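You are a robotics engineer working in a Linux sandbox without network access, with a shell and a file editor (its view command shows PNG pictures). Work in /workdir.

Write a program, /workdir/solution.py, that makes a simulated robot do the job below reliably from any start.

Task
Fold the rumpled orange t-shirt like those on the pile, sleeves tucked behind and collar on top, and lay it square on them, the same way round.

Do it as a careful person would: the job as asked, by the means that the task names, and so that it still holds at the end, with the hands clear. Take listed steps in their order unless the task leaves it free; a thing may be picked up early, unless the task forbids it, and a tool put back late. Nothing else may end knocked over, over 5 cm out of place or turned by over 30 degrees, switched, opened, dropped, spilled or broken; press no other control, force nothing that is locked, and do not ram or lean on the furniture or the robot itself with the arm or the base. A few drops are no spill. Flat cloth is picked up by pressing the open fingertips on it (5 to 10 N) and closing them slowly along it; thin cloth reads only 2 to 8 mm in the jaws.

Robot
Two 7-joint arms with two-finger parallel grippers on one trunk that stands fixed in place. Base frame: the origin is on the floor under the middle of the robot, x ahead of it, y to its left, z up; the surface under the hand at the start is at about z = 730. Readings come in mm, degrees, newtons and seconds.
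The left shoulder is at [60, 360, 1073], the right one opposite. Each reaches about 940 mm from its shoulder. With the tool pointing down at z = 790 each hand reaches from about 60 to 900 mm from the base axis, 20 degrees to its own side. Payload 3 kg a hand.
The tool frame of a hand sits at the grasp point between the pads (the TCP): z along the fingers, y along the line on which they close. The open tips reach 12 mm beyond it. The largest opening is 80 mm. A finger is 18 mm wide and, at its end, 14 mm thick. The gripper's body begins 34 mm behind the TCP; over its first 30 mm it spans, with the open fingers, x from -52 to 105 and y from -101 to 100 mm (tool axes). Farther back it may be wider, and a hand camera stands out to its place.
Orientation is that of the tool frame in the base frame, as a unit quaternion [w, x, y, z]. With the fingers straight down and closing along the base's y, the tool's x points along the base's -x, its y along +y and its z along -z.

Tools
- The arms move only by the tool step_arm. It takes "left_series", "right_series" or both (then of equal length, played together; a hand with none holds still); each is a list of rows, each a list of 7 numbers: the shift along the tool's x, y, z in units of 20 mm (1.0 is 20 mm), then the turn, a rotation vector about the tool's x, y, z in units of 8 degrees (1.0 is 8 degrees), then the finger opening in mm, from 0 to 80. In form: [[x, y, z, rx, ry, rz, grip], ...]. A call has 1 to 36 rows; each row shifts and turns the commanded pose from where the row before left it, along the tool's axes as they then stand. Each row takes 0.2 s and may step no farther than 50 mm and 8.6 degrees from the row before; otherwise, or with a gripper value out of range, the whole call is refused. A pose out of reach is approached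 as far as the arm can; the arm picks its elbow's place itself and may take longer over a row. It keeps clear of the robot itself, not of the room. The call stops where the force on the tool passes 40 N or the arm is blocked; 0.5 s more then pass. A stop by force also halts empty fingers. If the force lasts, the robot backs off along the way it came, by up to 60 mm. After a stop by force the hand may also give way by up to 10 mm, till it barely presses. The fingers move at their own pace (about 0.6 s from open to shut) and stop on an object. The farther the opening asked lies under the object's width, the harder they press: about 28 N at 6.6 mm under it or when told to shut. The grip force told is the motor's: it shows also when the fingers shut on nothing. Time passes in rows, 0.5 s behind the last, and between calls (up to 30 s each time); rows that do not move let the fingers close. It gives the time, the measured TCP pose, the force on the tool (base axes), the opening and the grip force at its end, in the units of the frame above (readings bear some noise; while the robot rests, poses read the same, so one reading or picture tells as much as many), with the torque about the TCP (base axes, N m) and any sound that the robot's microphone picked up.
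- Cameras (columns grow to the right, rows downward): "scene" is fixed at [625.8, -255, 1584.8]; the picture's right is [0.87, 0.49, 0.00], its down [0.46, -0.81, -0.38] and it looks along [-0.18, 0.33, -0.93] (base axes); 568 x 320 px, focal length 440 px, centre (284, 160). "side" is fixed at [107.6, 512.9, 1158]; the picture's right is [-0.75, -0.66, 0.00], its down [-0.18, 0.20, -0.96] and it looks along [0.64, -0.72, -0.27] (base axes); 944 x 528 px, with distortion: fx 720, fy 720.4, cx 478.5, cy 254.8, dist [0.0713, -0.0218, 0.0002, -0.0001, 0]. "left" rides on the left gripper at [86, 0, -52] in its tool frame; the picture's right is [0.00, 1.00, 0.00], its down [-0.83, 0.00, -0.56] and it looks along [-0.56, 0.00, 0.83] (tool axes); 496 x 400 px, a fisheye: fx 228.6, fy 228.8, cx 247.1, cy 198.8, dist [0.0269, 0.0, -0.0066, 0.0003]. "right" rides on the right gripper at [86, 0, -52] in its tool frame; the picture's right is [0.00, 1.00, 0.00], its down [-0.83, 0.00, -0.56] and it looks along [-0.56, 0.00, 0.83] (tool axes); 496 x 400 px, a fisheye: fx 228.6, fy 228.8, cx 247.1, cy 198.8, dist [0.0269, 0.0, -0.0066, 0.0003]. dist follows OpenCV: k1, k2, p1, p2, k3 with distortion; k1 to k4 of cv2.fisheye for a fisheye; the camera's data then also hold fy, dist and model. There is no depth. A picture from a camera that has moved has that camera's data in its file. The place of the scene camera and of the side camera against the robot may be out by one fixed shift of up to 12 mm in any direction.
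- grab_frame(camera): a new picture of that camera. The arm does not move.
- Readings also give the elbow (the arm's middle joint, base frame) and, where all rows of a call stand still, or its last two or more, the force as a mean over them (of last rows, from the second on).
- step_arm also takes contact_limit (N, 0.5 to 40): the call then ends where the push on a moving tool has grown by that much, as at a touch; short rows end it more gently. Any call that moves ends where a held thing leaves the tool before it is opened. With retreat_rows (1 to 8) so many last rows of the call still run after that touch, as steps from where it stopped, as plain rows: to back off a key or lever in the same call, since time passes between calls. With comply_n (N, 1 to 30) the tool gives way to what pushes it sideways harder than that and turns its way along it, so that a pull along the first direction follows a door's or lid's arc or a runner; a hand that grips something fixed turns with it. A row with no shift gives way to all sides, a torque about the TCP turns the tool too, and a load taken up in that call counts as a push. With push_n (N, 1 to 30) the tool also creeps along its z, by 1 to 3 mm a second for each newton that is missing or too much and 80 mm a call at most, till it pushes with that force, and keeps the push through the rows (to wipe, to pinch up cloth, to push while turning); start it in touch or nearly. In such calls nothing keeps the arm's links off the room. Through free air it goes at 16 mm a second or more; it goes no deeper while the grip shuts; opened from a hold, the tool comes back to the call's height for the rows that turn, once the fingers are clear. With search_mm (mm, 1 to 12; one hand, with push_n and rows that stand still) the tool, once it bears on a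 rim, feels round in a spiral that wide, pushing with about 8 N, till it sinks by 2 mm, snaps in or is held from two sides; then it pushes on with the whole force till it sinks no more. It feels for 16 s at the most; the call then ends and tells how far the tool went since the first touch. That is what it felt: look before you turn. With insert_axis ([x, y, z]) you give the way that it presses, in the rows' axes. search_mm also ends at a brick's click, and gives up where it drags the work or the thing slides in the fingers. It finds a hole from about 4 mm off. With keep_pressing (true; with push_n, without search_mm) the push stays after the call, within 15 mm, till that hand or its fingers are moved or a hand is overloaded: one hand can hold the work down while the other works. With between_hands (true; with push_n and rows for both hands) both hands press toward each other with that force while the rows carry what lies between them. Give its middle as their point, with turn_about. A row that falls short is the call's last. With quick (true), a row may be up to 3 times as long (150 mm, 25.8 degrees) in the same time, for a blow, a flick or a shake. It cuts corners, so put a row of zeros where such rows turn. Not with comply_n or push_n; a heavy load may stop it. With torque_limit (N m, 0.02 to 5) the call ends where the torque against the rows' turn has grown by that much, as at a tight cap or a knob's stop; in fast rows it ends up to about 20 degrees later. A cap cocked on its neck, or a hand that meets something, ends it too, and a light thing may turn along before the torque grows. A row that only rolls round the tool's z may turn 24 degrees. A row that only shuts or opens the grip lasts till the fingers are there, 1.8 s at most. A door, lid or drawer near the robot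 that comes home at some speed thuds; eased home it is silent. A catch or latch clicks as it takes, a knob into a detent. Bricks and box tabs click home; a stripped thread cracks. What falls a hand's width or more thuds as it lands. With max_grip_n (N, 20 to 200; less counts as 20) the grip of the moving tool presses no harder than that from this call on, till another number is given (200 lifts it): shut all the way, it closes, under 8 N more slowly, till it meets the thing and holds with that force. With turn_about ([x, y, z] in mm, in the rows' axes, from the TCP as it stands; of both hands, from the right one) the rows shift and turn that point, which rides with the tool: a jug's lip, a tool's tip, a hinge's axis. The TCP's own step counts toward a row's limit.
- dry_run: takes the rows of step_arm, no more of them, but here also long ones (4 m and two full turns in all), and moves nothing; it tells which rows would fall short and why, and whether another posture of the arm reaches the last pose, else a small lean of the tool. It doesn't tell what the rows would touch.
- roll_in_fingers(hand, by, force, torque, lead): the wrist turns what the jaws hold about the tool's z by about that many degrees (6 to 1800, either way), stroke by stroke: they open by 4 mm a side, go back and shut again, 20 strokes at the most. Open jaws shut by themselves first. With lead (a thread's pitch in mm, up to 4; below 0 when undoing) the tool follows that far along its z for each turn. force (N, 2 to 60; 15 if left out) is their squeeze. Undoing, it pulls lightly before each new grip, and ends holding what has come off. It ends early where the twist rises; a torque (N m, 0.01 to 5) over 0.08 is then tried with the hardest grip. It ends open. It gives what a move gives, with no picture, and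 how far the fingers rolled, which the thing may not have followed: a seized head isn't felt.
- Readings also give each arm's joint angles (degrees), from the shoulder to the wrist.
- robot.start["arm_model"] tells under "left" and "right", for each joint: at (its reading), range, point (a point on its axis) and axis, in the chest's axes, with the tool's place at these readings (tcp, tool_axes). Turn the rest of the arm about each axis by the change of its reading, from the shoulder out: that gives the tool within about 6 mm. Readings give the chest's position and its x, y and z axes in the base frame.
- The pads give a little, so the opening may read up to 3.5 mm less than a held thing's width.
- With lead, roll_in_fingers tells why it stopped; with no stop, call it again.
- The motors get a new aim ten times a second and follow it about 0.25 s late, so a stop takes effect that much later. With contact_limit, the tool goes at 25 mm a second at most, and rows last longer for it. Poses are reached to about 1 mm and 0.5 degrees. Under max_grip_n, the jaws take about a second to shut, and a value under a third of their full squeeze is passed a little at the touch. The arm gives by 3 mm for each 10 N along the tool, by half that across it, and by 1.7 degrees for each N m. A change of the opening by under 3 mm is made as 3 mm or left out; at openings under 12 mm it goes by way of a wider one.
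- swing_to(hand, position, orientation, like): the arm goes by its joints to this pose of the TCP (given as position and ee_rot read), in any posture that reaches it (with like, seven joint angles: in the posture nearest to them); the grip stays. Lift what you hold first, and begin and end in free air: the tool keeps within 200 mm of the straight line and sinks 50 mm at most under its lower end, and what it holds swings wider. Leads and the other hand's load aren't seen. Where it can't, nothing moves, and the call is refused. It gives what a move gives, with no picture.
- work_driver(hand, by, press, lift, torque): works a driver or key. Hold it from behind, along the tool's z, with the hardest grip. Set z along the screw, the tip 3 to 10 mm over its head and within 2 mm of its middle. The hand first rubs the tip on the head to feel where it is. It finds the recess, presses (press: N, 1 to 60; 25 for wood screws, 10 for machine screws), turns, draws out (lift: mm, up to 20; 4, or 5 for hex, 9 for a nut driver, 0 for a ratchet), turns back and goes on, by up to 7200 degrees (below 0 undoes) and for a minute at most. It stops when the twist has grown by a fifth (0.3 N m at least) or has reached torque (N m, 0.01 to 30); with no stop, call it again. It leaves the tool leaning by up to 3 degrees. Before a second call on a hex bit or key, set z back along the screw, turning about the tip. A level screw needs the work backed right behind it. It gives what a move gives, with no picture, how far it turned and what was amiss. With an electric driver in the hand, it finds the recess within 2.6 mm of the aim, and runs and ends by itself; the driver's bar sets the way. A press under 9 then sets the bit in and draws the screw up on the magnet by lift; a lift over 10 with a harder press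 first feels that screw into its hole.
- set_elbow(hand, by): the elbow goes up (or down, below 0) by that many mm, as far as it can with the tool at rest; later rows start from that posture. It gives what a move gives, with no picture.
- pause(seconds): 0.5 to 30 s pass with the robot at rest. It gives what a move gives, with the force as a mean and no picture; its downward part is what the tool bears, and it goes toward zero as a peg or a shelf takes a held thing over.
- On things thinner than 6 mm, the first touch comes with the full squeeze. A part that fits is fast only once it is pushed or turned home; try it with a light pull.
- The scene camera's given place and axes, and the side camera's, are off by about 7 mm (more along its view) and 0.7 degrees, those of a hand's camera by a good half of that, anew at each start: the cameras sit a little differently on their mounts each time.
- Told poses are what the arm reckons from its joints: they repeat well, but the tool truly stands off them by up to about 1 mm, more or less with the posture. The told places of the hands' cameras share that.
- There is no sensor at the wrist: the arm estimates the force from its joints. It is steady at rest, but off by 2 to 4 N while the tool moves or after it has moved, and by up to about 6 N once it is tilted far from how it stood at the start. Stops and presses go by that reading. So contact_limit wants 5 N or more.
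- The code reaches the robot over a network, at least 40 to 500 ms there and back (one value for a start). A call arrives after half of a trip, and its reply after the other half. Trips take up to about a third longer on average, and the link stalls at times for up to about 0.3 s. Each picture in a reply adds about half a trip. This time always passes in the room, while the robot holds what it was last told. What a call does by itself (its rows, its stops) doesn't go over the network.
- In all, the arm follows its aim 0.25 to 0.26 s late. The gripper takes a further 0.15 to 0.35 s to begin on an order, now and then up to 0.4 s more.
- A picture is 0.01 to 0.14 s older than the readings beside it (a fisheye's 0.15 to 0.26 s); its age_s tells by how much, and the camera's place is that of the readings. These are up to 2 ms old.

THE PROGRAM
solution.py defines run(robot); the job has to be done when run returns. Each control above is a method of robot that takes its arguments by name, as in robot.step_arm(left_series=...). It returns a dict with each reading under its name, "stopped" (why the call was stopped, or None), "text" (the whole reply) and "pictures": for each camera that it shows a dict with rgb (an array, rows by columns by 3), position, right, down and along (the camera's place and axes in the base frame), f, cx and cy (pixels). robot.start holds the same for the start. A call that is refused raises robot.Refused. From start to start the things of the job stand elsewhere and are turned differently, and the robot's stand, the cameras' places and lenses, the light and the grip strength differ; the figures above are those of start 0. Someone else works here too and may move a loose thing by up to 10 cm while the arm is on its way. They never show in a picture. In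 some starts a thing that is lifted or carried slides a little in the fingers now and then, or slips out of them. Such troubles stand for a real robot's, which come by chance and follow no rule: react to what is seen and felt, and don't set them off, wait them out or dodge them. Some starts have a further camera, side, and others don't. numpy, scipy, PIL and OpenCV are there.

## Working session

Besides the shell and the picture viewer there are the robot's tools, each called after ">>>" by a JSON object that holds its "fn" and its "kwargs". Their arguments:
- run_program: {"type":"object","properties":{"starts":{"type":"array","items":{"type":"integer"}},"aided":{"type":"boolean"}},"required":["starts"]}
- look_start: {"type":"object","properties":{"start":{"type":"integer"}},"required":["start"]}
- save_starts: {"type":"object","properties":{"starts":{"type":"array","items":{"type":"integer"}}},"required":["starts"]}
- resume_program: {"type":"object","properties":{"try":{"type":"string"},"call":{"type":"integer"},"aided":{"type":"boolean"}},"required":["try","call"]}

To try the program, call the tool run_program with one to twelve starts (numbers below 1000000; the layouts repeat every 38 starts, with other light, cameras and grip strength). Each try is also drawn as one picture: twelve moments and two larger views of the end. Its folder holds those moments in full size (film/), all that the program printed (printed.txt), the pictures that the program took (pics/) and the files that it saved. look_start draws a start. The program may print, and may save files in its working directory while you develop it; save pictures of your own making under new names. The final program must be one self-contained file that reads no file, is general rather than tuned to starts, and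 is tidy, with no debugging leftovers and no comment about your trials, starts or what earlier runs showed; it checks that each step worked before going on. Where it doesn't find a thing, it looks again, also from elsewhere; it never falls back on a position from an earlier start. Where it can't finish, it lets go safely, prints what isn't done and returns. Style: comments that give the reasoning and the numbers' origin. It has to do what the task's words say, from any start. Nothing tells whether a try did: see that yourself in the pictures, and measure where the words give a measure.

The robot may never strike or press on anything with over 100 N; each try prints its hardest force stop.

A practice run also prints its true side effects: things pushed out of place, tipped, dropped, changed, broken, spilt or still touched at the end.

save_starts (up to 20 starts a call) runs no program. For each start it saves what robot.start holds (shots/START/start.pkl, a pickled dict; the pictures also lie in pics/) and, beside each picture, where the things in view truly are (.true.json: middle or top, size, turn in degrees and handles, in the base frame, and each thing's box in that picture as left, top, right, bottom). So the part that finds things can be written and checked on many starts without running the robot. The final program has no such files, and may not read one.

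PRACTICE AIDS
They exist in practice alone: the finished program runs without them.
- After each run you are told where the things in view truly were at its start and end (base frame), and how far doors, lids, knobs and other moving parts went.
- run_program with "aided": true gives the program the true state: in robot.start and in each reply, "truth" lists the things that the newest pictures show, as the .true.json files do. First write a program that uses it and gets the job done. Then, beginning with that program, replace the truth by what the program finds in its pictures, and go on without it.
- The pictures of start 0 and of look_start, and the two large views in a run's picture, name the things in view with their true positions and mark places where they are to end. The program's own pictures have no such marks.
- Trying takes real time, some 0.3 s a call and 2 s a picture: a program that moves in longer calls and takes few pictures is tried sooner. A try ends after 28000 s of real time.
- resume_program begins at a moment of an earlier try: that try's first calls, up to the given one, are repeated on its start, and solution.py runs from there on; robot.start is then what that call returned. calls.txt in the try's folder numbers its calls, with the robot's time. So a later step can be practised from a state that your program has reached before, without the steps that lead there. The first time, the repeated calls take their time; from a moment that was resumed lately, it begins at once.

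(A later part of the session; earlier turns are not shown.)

```bash
cd /workdir; mkdir -p dev view; cat > dev/summ.py <<'E'
import pickle, json, glob, numpy as np, cv2
for s in range(38):
    d=pickle.load(open(f'shots/{s}/start.pkl','rb'))
    th={}
    for f in glob.glob(f'shots/{s}/pics/*.true.json'):
        for t in json.load(open(f))['things']:
            th[(t['name'],tuple(t['centre']))]=t
    print(s, list(d['pictures']), 'scene', d['pictures']['scene']['position'], d['pictures']['scene']['rgb'].shape, d['pictures']['left']['rgb'].shape, d['pictures']['left'].get('model'))
    for k,t in th.items():
        print('   ',{a:b for a,b in t.items() if a not in('box','corners','tilt')})
E
python3 dev/summ.py
```

```text
0 ['scene', 'right', 'left', 'side'] scene [ 625.8 -255.  1584.8] (320, 568, 3) (400, 496, 3) fisheye
    {'name': 'orange t-shirt', 'centre': [641.0, -54.0, 756.0], 'top_z': 810.0, 'own_corners': [[585.0, -73.0, 736.0], [614.0, -28.0, 732.0], [649.0, -88.0, 731.0], [650.0, 91.0, 737.0]], 'lies_open': 0.2, 'neck': [684.0, -19.0, 732.0]}
    {'name': 'folded orange t-shirt', 'centre': [686.0, -355.0, 761.0], 'size': [215.0, 244.0, 21.0], 'yaw': -89.0, 'foot_top_z': [751.0, 771.0]}
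    {'name': 'folded orange t-shirt', 'centre': [684.0, -363.0, 740.0], 'size': [215.0, 244.0, 21.0], 'yaw': -92.0, 'foot_top_z': [728.0, 752.0]}
1 ['scene', 'right', 'left', 'side'] scene [ 786.9 -109.  1609.1] (320, 568, 3) (400, 496, 3) fisheye
    {'name': 'orange t-shirt', 'centre': [646.0, -4.0, 756.0], 'top_z': 810.0, 'own_corners': [[600.0, -43.0, 736.0], [611.0, 10.0, 732.0], [665.0, -33.0, 731.0], [600.0, 134.0, 737.0]], 'lies_open': 0.2, 'neck': [672.0, 44.0, 732.0]}
    {'name': 'folded orange t-shirt', 'centre': [703.0, -377.0, 761.0], 'size': [215.0, 244.0, 21.0], 'yaw': -59.0, 'foot_top_z': [751.0, 771.0]}
    {'name': 'folded orange t-shirt', 'centre': [706.0, -384.0, 740.0], 'size': [215.0, 244.0, 21.0], 'yaw': -62.0, 'foot_top_z': [728.0, 752.0]}
2 ['scene', 'right', 'left', 'side'] scene [ 444.6   31.2 1667.5] (320, 568, 3) (400, 496, 3) fisheye
    {'name': 'orange t-shirt', 'centre': [684.0, 121.0, 756.0], 'top_z': 810.0, 'own_corners': [[643.0, 77.0, 736.0], [648.0, 130.0, 732.0], [706.0, 94.0, 731.0], [621.0, 253.0, 737.0]], 'lies_open': 0.2, 'neck': [704.0, 172.0, 732.0]}
    {'name': 'folded orange t-shirt', 'centre': [668.0, -204.0, 761.0], 'size': [215.0, 244.0, 21.0], 'yaw': -118.0, 'foot_top_z': [751.0, 771.0]}
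    {'name': 'folded orange t-shirt', 'centre': [662.0, -206.0, 740.0], 'size': [215.0, 244.0, 21.0], 'yaw': -121.0, 'foot_top_z': [728.0, 752.0]}
3 ['scene', 'right', 'left', 'side'] scene [ 292.9 -306.4 1618.9] (320, 568, 3) (400, 496, 3) fisheye
    {'name': 'orange t-shirt', 'centre': [551.0, -83.0, 756.0], 'top_z': 810.0, 'own_corners': [[493.0, -95.0, 736.0], [528.0, -54.0, 732.0], [554.0, -117.0, 731.0], [578.0, 61.0, 737.0]], 'lies_open': 0.2, 'neck': [598.0, -53.0, 732.0]}
    {'name': 'folded orange t-shirt', 'centre': [583.0, -421.0, 761.0], 'size': [215.0, 244.0, 21.0], 'yaw': -72.0, 'foot_top_z': [751.0, 771.0]}
    {'name': 'folded orange t-shirt', 'centre': [585.0, -422.0, 740.0], 'size': [215.0, 244.0, 21.0], 'yaw': -74.0, 'foot_top_z': [728.0, 752.0]}
    {'name': 'wash basket', 'centre': [845.0, 360.0, 795.0], 'size': [360.0, 250.0, 130.0], 'yaw': -90.0, 'foot_top_z': [730.0, 860.0]}
4 ['scene', 'right', 'left', 'side'] scene [ 7.4880e+02 -7.0000e-01  1.6094e+03] (320, 568, 3) (400, 496, 3) fisheye
    {'name': 'orange t-shirt', 'centre': [594.0, -147.0, 756.0], 'top_z': 810.0, 'own_corners': [[535.0, -154.0, 736.0], [574.0, -116.0, 732.0], [594.0, -182.0, 731.0], [634.0, -7.0, 737.0]], 'lies_open': 0.2, 'neck': [644.0, -122.0, 732.0]}
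    {'name': 'folded orange t-shirt', 'centre': [672.0, -410.0, 761.0], 'size': [215.0, 244.0, 21.0], 'yaw': -108.0, 'foot_top_z': [751.0, 771.0]}
    {'name': 'folded orange t-shirt', 'centre': [667.0, -417.0, 740.0], 'size': [215.0, 244.0, 21.0], 'yaw': -111.0, 'foot_top_z': [728.0, 752.0]}
5 ['scene', 'right', 'left', 'side'] scene [ 497.  -172.1 1650.8] (320, 568, 3) (400, 496, 3) fisheye
    {'name': 'orange t-shirt', 'centre': [621.0, -206.0, 756.0], 'top_z': 810.0, 'own_corners': [[569.0, -237.0, 736.0], [589.0, -187.0, 732.0], [635.0, -238.0, 731.0], [599.0, -62.0, 737.0]], 'lies_open': 0.2, 'neck': [655.0, -163.0, 732.0]}
    {'name': 'folded orange t-shirt', 'centre': [625.0, -501.0, 761.0], 'size': [215.0, 244.0, 21.0], 'yaw': -85.0, 'foot_top_z': [751.0, 771.0]}
    {'name': 'folded orange t-shirt', 'centre': [628.0, -506.0, 740.0], 'size': [215.0, 244.0, 21.0], 'yaw': -88.0, 'foot_top_z': [728.0, 752.0]}
6 ['scene', 'right', 'left', 'side'] scene [ 526.6 -207.2 1631.4] (320, 568, 3) (400, 496, 3) fisheye
    {'name': 'orange t-shirt', 'centre': [441.0, -205.0, 756.0], 'top_z': 810.0, 'own_corners': [[393.0, -241.0, 736.0], [407.0, -189.0, 732.0], [458.0, -235.0, 731.0], [403.0, -63.0, 737.0]], 'lies_open': 0.21, 'neck': [470.0, -158.0, 732.0]}
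    {'name': 'folded orange t-shirt', 'centre': [484.0, -540.0, 761.0], 'size': [215.0, 244.0, 21.0], 'yaw': -80.0, 'foot_top_z': [751.0, 771.0]}
    {'name': 'folded orange t-shirt', 'centre': [486.0, -541.0, 740.0], 'size': [215.0, 244.0, 21.0], 'yaw': -83.0, 'foot_top_z': [728.0, 752.0]}
7 ['scene', 'right', 'left', 'side'] scene [ 460.6  -28.2 1689.5] (320, 568, 3) (400, 496, 3) fisheye
    {'name': 'orange t-shirt', 'centre': [606.0, -45.0, 756.0], 'top_z': 810.0, 'own_corners': [[546.0, -48.0, 736.0], [587.0, -13.0, 732.0], [603.0, -80.0, 731.0], [654.0, 93.0, 737.0]], 'lies_open': 0.2, 'neck': [656.0, -23.0, 732.0]}
    {'name': 'folded orange t-shirt', 'centre': [614.0, -321.0, 761.0], 'size': [215.0, 244.0, 21.0], 'yaw': -121.0, 'foot_top_z': [751.0, 771.0]}
    {'name': 'folded orange t-shirt', 'centre': [609.0, -323.0, 740.0], 'size': [215.0, 244.0, 21.0], 'yaw': -123.0, 'foot_top_z': [728.0, 752.0]}
8 ['scene', 'right', 'left', 'side'] scene [ 232.1   86.8 1621.4] (320, 568, 3) (400, 496, 3) fisheye
    {'name': 'orange t-shirt', 'centre': [582.0, 54.0, 756.0], 'top_z': 810.0, 'own_corners': [[527.0, 30.0, 736.0], [553.0, 77.0, 732.0], [592.0, 21.0, 731.0], [579.0, 200.0, 737.0]], 'lies_open': 0.2, 'neck': [621.0, 93.0, 732.0]}
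    {'name': 'folded orange t-shirt', 'centre': [668.0, -239.0, 761.0], 'size': [215.0, 244.0, 21.0], 'yaw': -92.0, 'foot_top_z': [751.0, 771.0]}
    {'name': 'folded orange t-shirt', 'centre': [665.0, -249.0, 740.0], 'size': [215.0, 244.0, 21.0], 'yaw': -95.0, 'foot_top_z': [728.0, 752.0]}
    {'name': 'wash basket', 'centre': [845.0, 510.0, 795.0], 'size': [360.0, 250.0, 130.0], 'yaw': -90.0, 'foot_top_z': [730.0, 860.0]}
9 ['scene', 'right', 'left', 'side'] scene [ 533.2   17.8 1627.1] (320, 568, 3) (400, 496, 3) fisheye
    {'name': 'orange t-shirt', 'centre': [545.0, 66.0, 756.0], 'top_z': 810.0, 'own_corners': [[488.0, 49.0, 736.0], [519.0, 93.0, 732.0], [551.0, 32.0, 731.0], [558.0, 212.0, 737.0]], 'lies_open': 0.21, 'neck': [589.0, 101.0, 732.0]}
    {'name': 'folded orange t-shirt', 'centre': [682.0, -355.0, 761.0], 'size': [215.0, 244.0, 21.0], 'yaw': -95.0, 'foot_top_z': [751.0, 771.0]}
    {'name': 'folded orange t-shirt', 'centre': [679.0, -369.0, 740.0], 'size': [215.0, 244.0, 21.0], 'yaw': -98.0, 'foot_top_z': [728.0, 752.0]}
10 ['scene', 'right', 'left', 'side'] scene [ 296.5  251.2 1632.2] (320, 568, 3) (400, 496, 3) fisheye
    {'name': 'orange t-shirt', 'centre': [430.0, 43.0, 756.0], 'top_z': 810.0, 'own_corners': [[376.0, 18.0, 736.0], [400.0, 66.0, 732.0], [441.0, 10.0, 731.0], [422.0, 189.0, 737.0]], 'lies_open': 0.21, 'neck': [468.0, 83.0, 732.0]}
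    {'name': 'folded orange t-shirt', 'centre': [381.0, -311.0, 761.0], 'size': [215.0, 244.0, 21.0], 'yaw': -93.0, 'foot_top_z': [751.0, 771.0]}
    {'name': 'wash basket', 'centre': [745.0, 560.0, 795.0], 'size': [360.0, 250.0, 130.0], 'yaw': -90.0, 'foot_top_z': [730.0, 860.0]}
    {'name': 'folded orange t-shirt', 'centre': [378.0, -322.0, 740.0], 'size': [215.0, 244.0, 21.0], 'yaw': -96.0, 'foot_top_z': [728.0, 752.0]}
11 ['scene', 'right', 'left', 'side'] scene [ 857.5 -125.  1642.2] (320, 568, 3) (400, 496, 3) fisheye
    {'name': 'orange t-shirt', 'centre': [741.0, 81.0, 756.0], 'top_z': 810.0, 'own_corners': [[696.0, 42.0, 736.0], [706.0, 94.0, 732.0], [761.0, 52.0, 731.0], [693.0, 219.0, 737.0]], 'lies_open': 0.2, 'neck': [767.0, 130.0, 732.0]}
    {'name': 'folded orange t-shirt', 'centre': [801.0, -301.0, 761.0], 'size': [215.0, 244.0, 21.0], 'yaw': -118.0, 'foot_top_z': [751.0, 771.0]}
    {'name': 'folded orange t-shirt', 'centre': [795.0, -303.0, 740.0], 'size': [215.0, 244.0, 21.0], 'yaw': -121.0, 'foot_top_z': [728.0, 752.0]}
12 ['scene', 'right', 'left', 'side'] scene [ 734.5  -68.8 1546.1] (320, 568, 3) (400, 496, 3) fisheye
    {'name': 'orange t-shirt', 'centre': [574.0, -166.0, 756.0], 'top_z': 810.0, 'own_corners': [[522.0, -196.0, 736.0], [542.0, -146.0, 732.0], [588.0, -198.0, 731.0], [554.0, -22.0, 737.0]], 'lies_open': 0.2, 'neck': [609.0, -123.0, 732.0]}
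13 ['scene', 'right', 'left', 'side'] scene [ 312.3  -48.4 1582.9] (320, 568, 3) (400, 496, 3) fisheye
    {'name': 'orange t-shirt', 'centre': [615.0, -205.0, 756.0], 'top_z': 810.0, 'own_corners': [[558.0, -219.0, 736.0], [591.0, -177.0, 732.0], [620.0, -239.0, 731.0], [635.0, -60.0, 737.0]], 'lies_open': 0.2, 'neck': [661.0, -173.0, 732.0]}
    {'name': 'folded orange t-shirt', 'centre': [650.0, -586.0, 761.0], 'size': [215.0, 244.0, 21.0], 'yaw': -74.0, 'foot_top_z': [751.0, 771.0]}
    {'name': 'folded orange t-shirt', 'centre': [652.0, -588.0, 740.0], 'size': [215.0, 244.0, 21.0], 'yaw': -77.0, 'foot_top_z': [728.0, 752.0]}
14 ['scene', 'right', 'left', 'side'] scene [ 319.4 -251.6 1680.5] (320, 568, 3) (400, 496, 3) fisheye
    {'name': 'orange t-shirt', 'centre': [551.0, -117.0, 756.0], 'top_z': 810.0, 'own_corners': [[496.0, -138.0, 736.0], [524.0, -92.0, 732.0], [560.0, -151.0, 731.0], [555.0, 29.0, 737.0]], 'lies_open': 0.2, 'neck': [593.0, -80.0, 732.0]}
    {'name': 'folded orange t-shirt', 'centre': [490.0, -420.0, 761.0], 'size': [215.0, 244.0, 21.0], 'yaw': -98.0, 'foot_top_z': [751.0, 771.0]}
    {'name': 'folded orange t-shirt', 'centre': [486.0, -435.0, 740.0], 'size': [215.0, 244.0, 21.0], 'yaw': -101.0, 'foot_top_z': [728.0, 752.0]}
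    {'name': 'wash basket', 'centre': [795.0, 410.0, 795.0], 'size': [360.0, 250.0, 130.0], 'yaw': -90.0, 'foot_top_z': [730.0, 860.0]}
15 ['scene', 'right', 'left', 'side'] scene [ 599.2 -136.9 1683.7] (320, 568, 3) (400, 496, 3) fisheye
    {'name': 'orange t-shirt', 'centre': [598.0, -35.0, 756.0], 'top_z': 810.0, 'own_corners': [[538.0, -35.0, 736.0], [581.0, -2.0, 732.0], [594.0, -70.0, 731.0], [655.0, 99.0, 737.0]], 'lies_open': 0.2, 'neck': [650.0, -16.0, 732.0]}
    {'name': 'folded orange t-shirt', 'centre': [576.0, -468.0, 761.0], 'size': [215.0, 244.0, 21.0], 'yaw': -76.0, 'foot_top_z': [751.0, 771.0]}
    {'name': 'folded orange t-shirt', 'centre': [578.0, -469.0, 740.0], 'size': [215.0, 244.0, 21.0], 'yaw': -78.0, 'foot_top_z': [728.0, 752.0]}
16 ['scene', 'right', 'left', 'side'] scene [ 786.4   51.6 1577.1] (320, 568, 3) (400, 496, 3) fisheye
    {'name': 'orange t-shirt', 'centre': [721.0, -154.0, 756.0], 'top_z': 810.0, 'own_corners': [[661.0, -153.0, 736.0], [704.0, -121.0, 732.0], [716.0, -189.0, 731.0], [779.0, -20.0, 737.0]], 'lies_open': 0.2, 'neck': [773.0, -136.0, 732.0]}
    {'name': 'folded orange t-shirt', 'centre': [568.0, -424.0, 761.0], 'size': [215.0, 244.0, 21.0], 'yaw': -89.0, 'foot_top_z': [751.0, 771.0]}
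    {'name': 'folded orange t-shirt', 'centre': [566.0, -433.0, 740.0], 'size': [215.0, 244.0, 21.0], 'yaw': -92.0, 'foot_top_z': [728.0, 752.0]}
17 ['scene', 'right', 'left', 'side'] scene [ 200.8 -118.9 1642.5] (320, 568, 3) (400, 496, 3) fisheye
    {'name': 'orange t-shirt', 'centre': [437.0, -80.0, 756.0], 'top_z': 810.0, 'own_corners': [[379.0, -92.0, 736.0], [413.0, -51.0, 732.0], [441.0, -114.0, 731.0], [463.0, 64.0, 737.0]], 'lies_open': 0.2, 'neck': [484.0, -50.0, 732.0]}
    {'name': 'folded orange t-shirt', 'centre': [405.0, -424.0, 761.0], 'size': [215.0, 244.0, 21.0], 'yaw': -69.0, 'foot_top_z': [751.0, 771.0]}
    {'name': 'wash basket', 'centre': [745.0, 460.0, 795.0], 'size': [360.0, 250.0, 130.0], 'yaw': -90.0, 'foot_top_z': [730.0, 860.0]}
    {'name': 'folded orange t-shirt', 'centre': [407.0, -428.0, 740.0], 'size': [215.0, 244.0, 21.0], 'yaw': -72.0, 'foot_top_z': [728.0, 752.0]}
18 ['scene', 'right', 'left', 'side'] scene [ 629.2 -201.6 1615.1] (320, 568, 3) (400, 496, 3) fisheye
    {'name': 'orange t-shirt', 'centre': [537.0, -193.0, 756.0], 'top_z': 810.0, 'own_corners': [[485.0, -224.0, 736.0], [505.0, -174.0, 732.0], [551.0, -225.0, 731.0], [515.0, -49.0, 737.0]], 'lies_open': 0.2, 'neck': [571.0, -150.0, 732.0]}
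    {'name': 'folded orange t-shirt', 'centre': [482.0, -465.0, 761.0], 'size': [215.0, 244.0, 21.0], 'yaw': -112.0, 'foot_top_z': [751.0, 771.0]}
    {'name': 'folded orange t-shirt', 'centre': [477.0, -469.0, 740.0], 'size': [215.0, 244.0, 21.0], 'yaw': -114.0, 'foot_top_z': [728.0, 752.0]}
19 ['scene', 'right', 'left', 'side'] scene [ 698.3   82.7 1600.8] (320, 568, 3) (400, 496, 3) fisheye
    {'name': 'orange t-shirt', 'centre': [670.0, -47.0, 756.0], 'top_z': 810.0, 'own_corners': [[610.0, -46.0, 736.0], [654.0, -14.0, 732.0], [665.0, -82.0, 731.0], [729.0, 86.0, 737.0]], 'lies_open': 0.2, 'neck': [722.0, -29.0, 732.0]}
    {'name': 'folded orange t-shirt', 'centre': [733.0, -364.0, 761.0], 'size': [215.0, 244.0, 21.0], 'yaw': -78.0, 'foot_top_z': [751.0, 771.0]}
    {'name': 'folded orange t-shirt', 'centre': [735.0, -365.0, 740.0], 'size': [215.0, 244.0, 21.0], 'yaw': -80.0, 'foot_top_z': [728.0, 752.0]}
20 ['scene', 'right', 'left', 'side'] scene [ 761.7   56.6 1612.1] (320, 568, 3) (400, 496, 3) fisheye
    {'name': 'orange t-shirt', 'centre': [610.0, 20.0, 756.0], 'top_z': 810.0, 'own_corners': [[551.0, 11.0, 736.0], [588.0, 50.0, 732.0], [611.0, -15.0, 731.0], [645.0, 162.0, 737.0]], 'lies_open': 0.2, 'neck': [658.0, 47.0, 732.0]}
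    {'name': 'folded orange t-shirt', 'centre': [638.0, -348.0, 761.0], 'size': [215.0, 244.0, 21.0], 'yaw': -93.0, 'foot_top_z': [751.0, 771.0]}
    {'name': 'folded orange t-shirt', 'centre': [636.0, -359.0, 740.0], 'size': [215.0, 244.0, 21.0], 'yaw': -95.0, 'foot_top_z': [728.0, 752.0]}
21 ['scene', 'right', 'left', 'side'] scene [ 432.3  -67.6 1654. ] (320, 568, 3) (400, 496, 3) fisheye
    {'name': 'orange t-shirt', 'centre': [683.0, 47.0, 756.0], 'top_z': 810.0, 'own_corners': [[631.0, 19.0, 736.0], [653.0, 68.0, 732.0], [697.0, 15.0, 731.0], [668.0, 193.0, 737.0]], 'lies_open': 0.2, 'neck': [720.0, 90.0, 732.0]}
    {'name': 'folded orange t-shirt', 'centre': [760.0, -403.0, 761.0], 'size': [215.0, 244.0, 21.0], 'yaw': -74.0, 'foot_top_z': [751.0, 771.0]}
    {'name': 'folded orange t-shirt', 'centre': [762.0, -405.0, 740.0], 'size': [215.0, 244.0, 21.0], 'yaw': -77.0, 'foot_top_z': [728.0, 752.0]}
22 ['scene', 'right', 'left', 'side'] scene [ 793.8   75.5 1539.5] (320, 568, 3) (400, 496, 3) fisheye
    {'name': 'orange t-shirt', 'centre': [662.0, 72.0, 756.0], 'top_z': 810.0, 'own_corners': [[604.0, 57.0, 736.0], [636.0, 100.0, 732.0], [667.0, 38.0, 731.0], [680.0, 217.0, 737.0]], 'lies_open': 0.21, 'neck': [707.0, 105.0, 732.0]}
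    {'name': 'folded orange t-shirt', 'centre': [746.0, -331.0, 761.0], 'size': [215.0, 244.0, 21.0], 'yaw': -117.0, 'foot_top_z': [751.0, 771.0]}
    {'name': 'folded orange t-shirt', 'centre': [741.0, -333.0, 740.0], 'size': [215.0, 244.0, 21.0], 'yaw': -119.0, 'foot_top_z': [728.0, 752.0]}
23 ['scene', 'right', 'left', 'side'] scene [ 551.9   -9.3 1563.2] (320, 568, 3) (400, 496, 3) fisheye
    {'name': 'orange t-shirt', 'centre': [496.0, -123.0, 756.0], 'top_z': 810.0, 'own_corners': [[444.0, -153.0, 736.0], [464.0, -103.0, 732.0], [510.0, -155.0, 731.0], [475.0, 21.0, 737.0]], 'lies_open': 0.2, 'neck': [530.0, -80.0, 732.0]}
    {'name': 'folded orange t-shirt', 'centre': [588.0, -497.0, 761.0], 'size': [215.0, 244.0, 21.0], 'yaw': -109.0, 'foot_top_z': [751.0, 771.0]}
    {'name': 'folded orange t-shirt', 'centre': [584.0, -503.0, 740.0], 'size': [215.0, 244.0, 21.0], 'yaw': -112.0, 'foot_top_z': [728.0, 752.0]}
24 ['scene', 'right', 'left', 'side'] scene [ 624.7    2.4 1664.1] (320, 568, 3) (400, 496, 3) fisheye
    {'name': 'orange t-shirt', 'centre': [583.0, -81.0, 756.0], 'top_z': 810.0, 'own_corners': [[524.0, -88.0, 736.0], [562.0, -50.0, 732.0], [584.0, -116.0, 731.0], [622.0, 60.0, 737.0]], 'lies_open': 0.2, 'neck': [632.0, -55.0, 732.0]}
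    {'name': 'folded orange t-shirt', 'centre': [668.0, -465.0, 761.0], 'size': [215.0, 244.0, 21.0], 'yaw': -106.0, 'foot_top_z': [751.0, 771.0]}
    {'name': 'folded orange t-shirt', 'centre': [663.0, -474.0, 740.0], 'size': [215.0, 244.0, 21.0], 'yaw': -109.0, 'foot_top_z': [728.0, 752.0]}
25 ['scene', 'right', 'left', 'side'] scene [ 136.8  128.1 1618. ] (320, 568, 3) (400, 496, 3) fisheye
    {'name': 'orange t-shirt', 'centre': [467.0, -2.0, 756.0], 'top_z': 810.0, 'own_corners': [[425.0, -45.0, 736.0], [431.0, 9.0, 732.0], [489.0, -28.0, 731.0], [407.0, 132.0, 737.0]], 'lies_open': 0.2, 'neck': [488.0, 50.0, 732.0]}
    {'name': 'folded orange t-shirt', 'centre': [459.0, -276.0, 761.0], 'size': [215.0, 244.0, 21.0], 'yaw': -118.0, 'foot_top_z': [751.0, 771.0]}
    {'name': 'folded orange t-shirt', 'centre': [454.0, -278.0, 740.0], 'size': [215.0, 244.0, 21.0], 'yaw': -121.0, 'foot_top_z': [728.0, 752.0]}
26 ['scene', 'right', 'left', 'side'] scene [ 522.3  -16.5 1682.9] (320, 568, 3) (400, 496, 3) fisheye
    {'name': 'orange t-shirt', 'centre': [557.0, 51.0, 756.0], 'top_z': 810.0, 'own_corners': [[499.0, 35.0, 736.0], [531.0, 79.0, 732.0], [562.0, 17.0, 731.0], [573.0, 197.0, 737.0]], 'lies_open': 0.2, 'neck': [601.0, 85.0, 732.0]}
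    {'name': 'folded orange t-shirt', 'centre': [479.0, -245.0, 761.0], 'size': [215.0, 244.0, 21.0], 'yaw': -80.0, 'foot_top_z': [751.0, 771.0]}
    {'name': 'folded orange t-shirt', 'centre': [481.0, -246.0, 740.0], 'size': [215.0, 244.0, 21.0], 'yaw': -83.0, 'foot_top_z': [728.0, 752.0]}
27 ['scene', 'right', 'left', 'side'] scene [ 266.4 -201.5 1642.1] (320, 568, 3) (400, 496, 3) fisheye
    {'name': 'orange t-shirt', 'centre': [557.0, 17.0, 756.0], 'top_z': 810.0, 'own_corners': [[505.0, -13.0, 736.0], [525.0, 37.0, 732.0], [570.0, -16.0, 731.0], [538.0, 161.0, 737.0]], 'lies_open': 0.2, 'neck': [592.0, 59.0, 732.0]}
    {'name': 'folded orange t-shirt', 'centre': [626.0, -390.0, 761.0], 'size': [215.0, 244.0, 21.0], 'yaw': -108.0, 'foot_top_z': [751.0, 771.0]}
    {'name': 'folded orange t-shirt', 'centre': [622.0, -398.0, 740.0], 'size': [215.0, 244.0, 21.0], 'yaw': -111.0, 'foot_top_z': [728.0, 752.0]}
    {'name': 'wash basket', 'centre': [845.0, 460.0, 795.0], 'size': [360.0, 250.0, 130.0], 'yaw': -90.0, 'foot_top_z': [730.0, 860.0]}
28 ['scene', 'right', 'left', 'side'] scene [ 447.6   28.3 1662. ] (320, 568, 3) (400, 496, 3) fisheye
    {'name': 'orange t-shirt', 'centre': [441.0, 58.0, 756.0], 'top_z': 810.0, 'own_corners': [[381.0, 55.0, 736.0], [422.0, 90.0, 732.0], [438.0, 23.0, 731.0], [490.0, 195.0, 737.0]], 'lies_open': 0.2, 'neck': [491.0, 80.0, 732.0]}
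    {'name': 'folded orange t-shirt', 'centre': [391.0, -209.0, 761.0], 'size': [215.0, 244.0, 21.0], 'yaw': -102.0, 'foot_top_z': [751.0, 771.0]}
    {'name': 'folded orange t-shirt', 'centre': [388.0, -221.0, 740.0], 'size': [215.0, 244.0, 21.0], 'yaw': -105.0, 'foot_top_z': [728.0, 752.0]}
29 ['scene', 'right', 'left', 'side'] scene [ 252.1   -3.4 1637.2] (320, 568, 3) (400, 496, 3) fisheye
    {'name': 'orange t-shirt', 'centre': [447.0, -43.0, 756.0], 'top_z': 810.0, 'own_corners': [[395.0, -71.0, 736.0], [417.0, -22.0, 732.0], [461.0, -75.0, 731.0], [432.0, 103.0, 737.0]], 'lies_open': 0.2, 'neck': [484.0, -1.0, 732.0]}
    {'name': 'wash basket', 'centre': [795.0, 410.0, 795.0], 'size': [360.0, 250.0, 130.0], 'yaw': -90.0, 'foot_top_z': [730.0, 860.0]}
    {'name': 'folded orange t-shirt', 'centre': [580.0, -500.0, 761.0], 'size': [215.0, 244.0, 21.0], 'yaw': -101.0, 'foot_top_z': [751.0, 771.0]}
30 ['scene', 'right', 'left', 'side'] scene [ 624.1    2.1 1645.7] (320, 568, 3) (400, 496, 3) fisheye
    {'name': 'orange t-shirt', 'centre': [625.0, 17.0, 756.0], 'top_z': 810.0, 'own_corners': [[570.0, -7.0, 736.0], [596.0, 40.0, 732.0], [635.0, -16.0, 731.0], [621.0, 163.0, 737.0]], 'lies_open': 0.2, 'neck': [664.0, 56.0, 732.0]}
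    {'name': 'folded orange t-shirt', 'centre': [763.0, -345.0, 761.0], 'size': [215.0, 244.0, 21.0], 'yaw': -92.0, 'foot_top_z': [751.0, 771.0]}
    {'name': 'folded orange t-shirt', 'centre': [760.0, -355.0, 740.0], 'size': [215.0, 244.0, 21.0], 'yaw': -95.0, 'foot_top_z': [728.0, 752.0]}
31 ['scene', 'right', 'left', 'side'] scene [ 270.9 -208.8 1566.4] (320, 568, 3) (400, 496, 3) fisheye
    {'name': 'orange t-shirt', 'centre': [586.0, 31.0, 756.0], 'top_z': 810.0, 'own_corners': [[534.0, 0.0, 736.0], [554.0, 50.0, 732.0], [600.0, -1.0, 731.0], [565.0, 175.0, 737.0]], 'lies_open': 0.2, 'neck': [620.0, 74.0, 732.0]}
    {'name': 'folded orange t-shirt', 'centre': [631.0, -445.0, 761.0], 'size': [215.0, 244.0, 21.0], 'yaw': -97.0, 'foot_top_z': [751.0, 771.0]}
    {'name': 'folded orange t-shirt', 'centre': [628.0, -459.0, 740.0], 'size': [215.0, 244.0, 21.0], 'yaw': -100.0, 'foot_top_z': [728.0, 752.0]}
32 ['scene', 'right', 'left', 'side'] scene [ 593.7  -68.9 1605.1] (320, 568, 3) (400, 496, 3) fisheye
    {'name': 'orange t-shirt', 'centre': [623.0, -114.0, 756.0], 'top_z': 810.0, 'own_corners': [[574.0, -148.0, 736.0], [590.0, -96.0, 732.0], [640.0, -145.0, 731.0], [592.0, 29.0, 737.0]], 'lies_open': 0.2, 'neck': [655.0, -68.0, 732.0]}
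    {'name': 'folded orange t-shirt', 'centre': [718.0, -432.0, 761.0], 'size': [215.0, 244.0, 21.0], 'yaw': -117.0, 'foot_top_z': [751.0, 771.0]}
    {'name': 'folded orange t-shirt', 'centre': [713.0, -433.0, 740.0], 'size': [215.0, 244.0, 21.0], 'yaw': -120.0, 'foot_top_z': [728.0, 752.0]}
33 ['scene', 'right', 'left', 'side'] scene [ 5.9970e+02 -3.0000e-01  1.6625e+03] (320, 568, 3) (400, 496, 3) fisheye
    {'name': 'orange t-shirt', 'centre': [648.0, -56.0, 756.0], 'top_z': 810.0, 'own_corners': [[589.0, -62.0, 736.0], [628.0, -25.0, 732.0], [648.0, -91.0, 731.0], [689.0, 84.0, 737.0]], 'lies_open': 0.2, 'neck': [698.0, -31.0, 732.0]}
    {'name': 'folded orange t-shirt', 'centre': [749.0, -349.0, 761.0], 'size': [215.0, 244.0, 21.0], 'yaw': -119.0, 'foot_top_z': [751.0, 771.0]}
    {'name': 'folded orange t-shirt', 'centre': [744.0, -351.0, 740.0], 'size': [215.0, 244.0, 21.0], 'yaw': -122.0, 'foot_top_z': [728.0, 752.0]}
34 ['scene', 'right', 'left', 'side'] scene [ 365.1  138.2 1616.9] (320, 568, 3) (400, 496, 3) fisheye
    {'name': 'orange t-shirt', 'centre': [625.0, -2.0, 756.0], 'top_z': 810.0, 'own_corners': [[567.0, -15.0, 736.0], [601.0, 27.0, 732.0], [629.0, -36.0, 731.0], [649.0, 142.0, 737.0]], 'lies_open': 0.2, 'neck': [671.0, 29.0, 732.0]}
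    {'name': 'folded orange t-shirt', 'centre': [592.0, -444.0, 761.0], 'size': [215.0, 244.0, 21.0], 'yaw': -71.0, 'foot_top_z': [751.0, 771.0]}
    {'name': 'folded orange t-shirt', 'centre': [595.0, -446.0, 740.0], 'size': [215.0, 244.0, 21.0], 'yaw': -74.0, 'foot_top_z': [728.0, 752.0]}
35 ['scene', 'right', 'left', 'side'] scene [ 351.3 -117.3 1614.5] (320, 568, 3) (400, 496, 3) fisheye
    {'name': 'orange t-shirt', 'centre': [571.0, 76.0, 756.0], 'top_z': 810.0, 'own_corners': [[515.0, 55.0, 736.0], [544.0, 101.0, 732.0], [580.0, 42.0, 731.0], [576.0, 222.0, 737.0]], 'lies_open': 0.2, 'neck': [613.0, 112.0, 732.0]}
    {'name': 'folded orange t-shirt', 'centre': [680.0, -269.0, 761.0], 'size': [215.0, 244.0, 21.0], 'yaw': -110.0, 'foot_top_z': [751.0, 771.0]}
    {'name': 'folded orange t-shirt', 'centre': [676.0, -275.0, 740.0], 'size': [215.0, 244.0, 21.0], 'yaw': -112.0, 'foot_top_z': [728.0, 752.0]}
36 ['scene', 'right', 'left', 'side'] scene [ 383.  -260.  1615.8] (320, 568, 3) (400, 496, 3) fisheye
    {'name': 'orange t-shirt', 'centre': [653.0, 13.0, 756.0], 'top_z': 810.0, 'own_corners': [[594.0, 3.0, 736.0], [630.0, 43.0, 732.0], [655.0, -22.0, 731.0], [683.0, 156.0, 737.0]], 'lies_open': 0.2, 'neck': [700.0, 42.0, 732.0]}
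    {'name': 'folded orange t-shirt', 'centre': [692.0, -453.0, 761.0], 'size': [215.0, 244.0, 21.0], 'yaw': -66.0, 'foot_top_z': [751.0, 771.0]}
    {'name': 'folded orange t-shirt', 'centre': [695.0, -460.0, 740.0], 'size': [215.0, 244.0, 21.0], 'yaw': -68.0, 'foot_top_z': [728.0, 752.0]}
37 ['scene', 'right', 'left', 'side'] scene [ 739.9   99.7 1602.2] (320, 568, 3) (400, 496, 3) fisheye
    {'name': 'orange t-shirt', 'centre': [596.0, -75.0, 756.0], 'top_z': 810.0, 'own_corners': [[537.0, -76.0, 736.0], [579.0, -42.0, 732.0], [593.0, -110.0, 731.0], [649.0, 61.0, 737.0]], 'lies_open': 0.2, 'neck': [648.0, -55.0, 732.0]}
    {'name': 'folded orange t-shirt', 'centre': [647.0, -403.0, 761.0], 'size': [215.0, 244.0, 21.0], 'yaw': -82.0, 'foot_top_z': [751.0, 771.0]}
    {'name': 'folded orange t-shirt', 'centre': [649.0, -405.0, 740.0], 'size': [215.0, 244.0, 21.0], 'yaw': -84.0, 'foot_top_z': [728.0, 752.0]}
```

```bash
cd /workdir; cat > dev/mont.py <<'E'
import pickle, numpy as np, cv2, sys
def mont(ims, n):
    while len(ims)%n: ims.append(np.zeros_like(ims[0]))
    return np.vstack([np.hstack(ims[i:i+n]) for i in range(0,len(ims),n)])
for cam,sz,n in (('scene',(378,213),5),('side',(378,211),5),('right',(310,250),6)):
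    ims=[]
    for s in range(0,30):
        d=pickle.load(open(f'shots/{s}/start.pkl','rb'))
        im=cv2.resize(d['pictures'][cam]['rgb'][:,:,::-1],sz,interpolation=cv2.INTER_AREA)
        cv2.putText(im,str(s),(5,20),0,0.7,(0,255,0),2)
        ims.append(im)
    cv2.imwrite(f'view/m_{cam}.jpg',mont(ims,n))
E
python3 dev/mont.py
```

```text
(no output)
```

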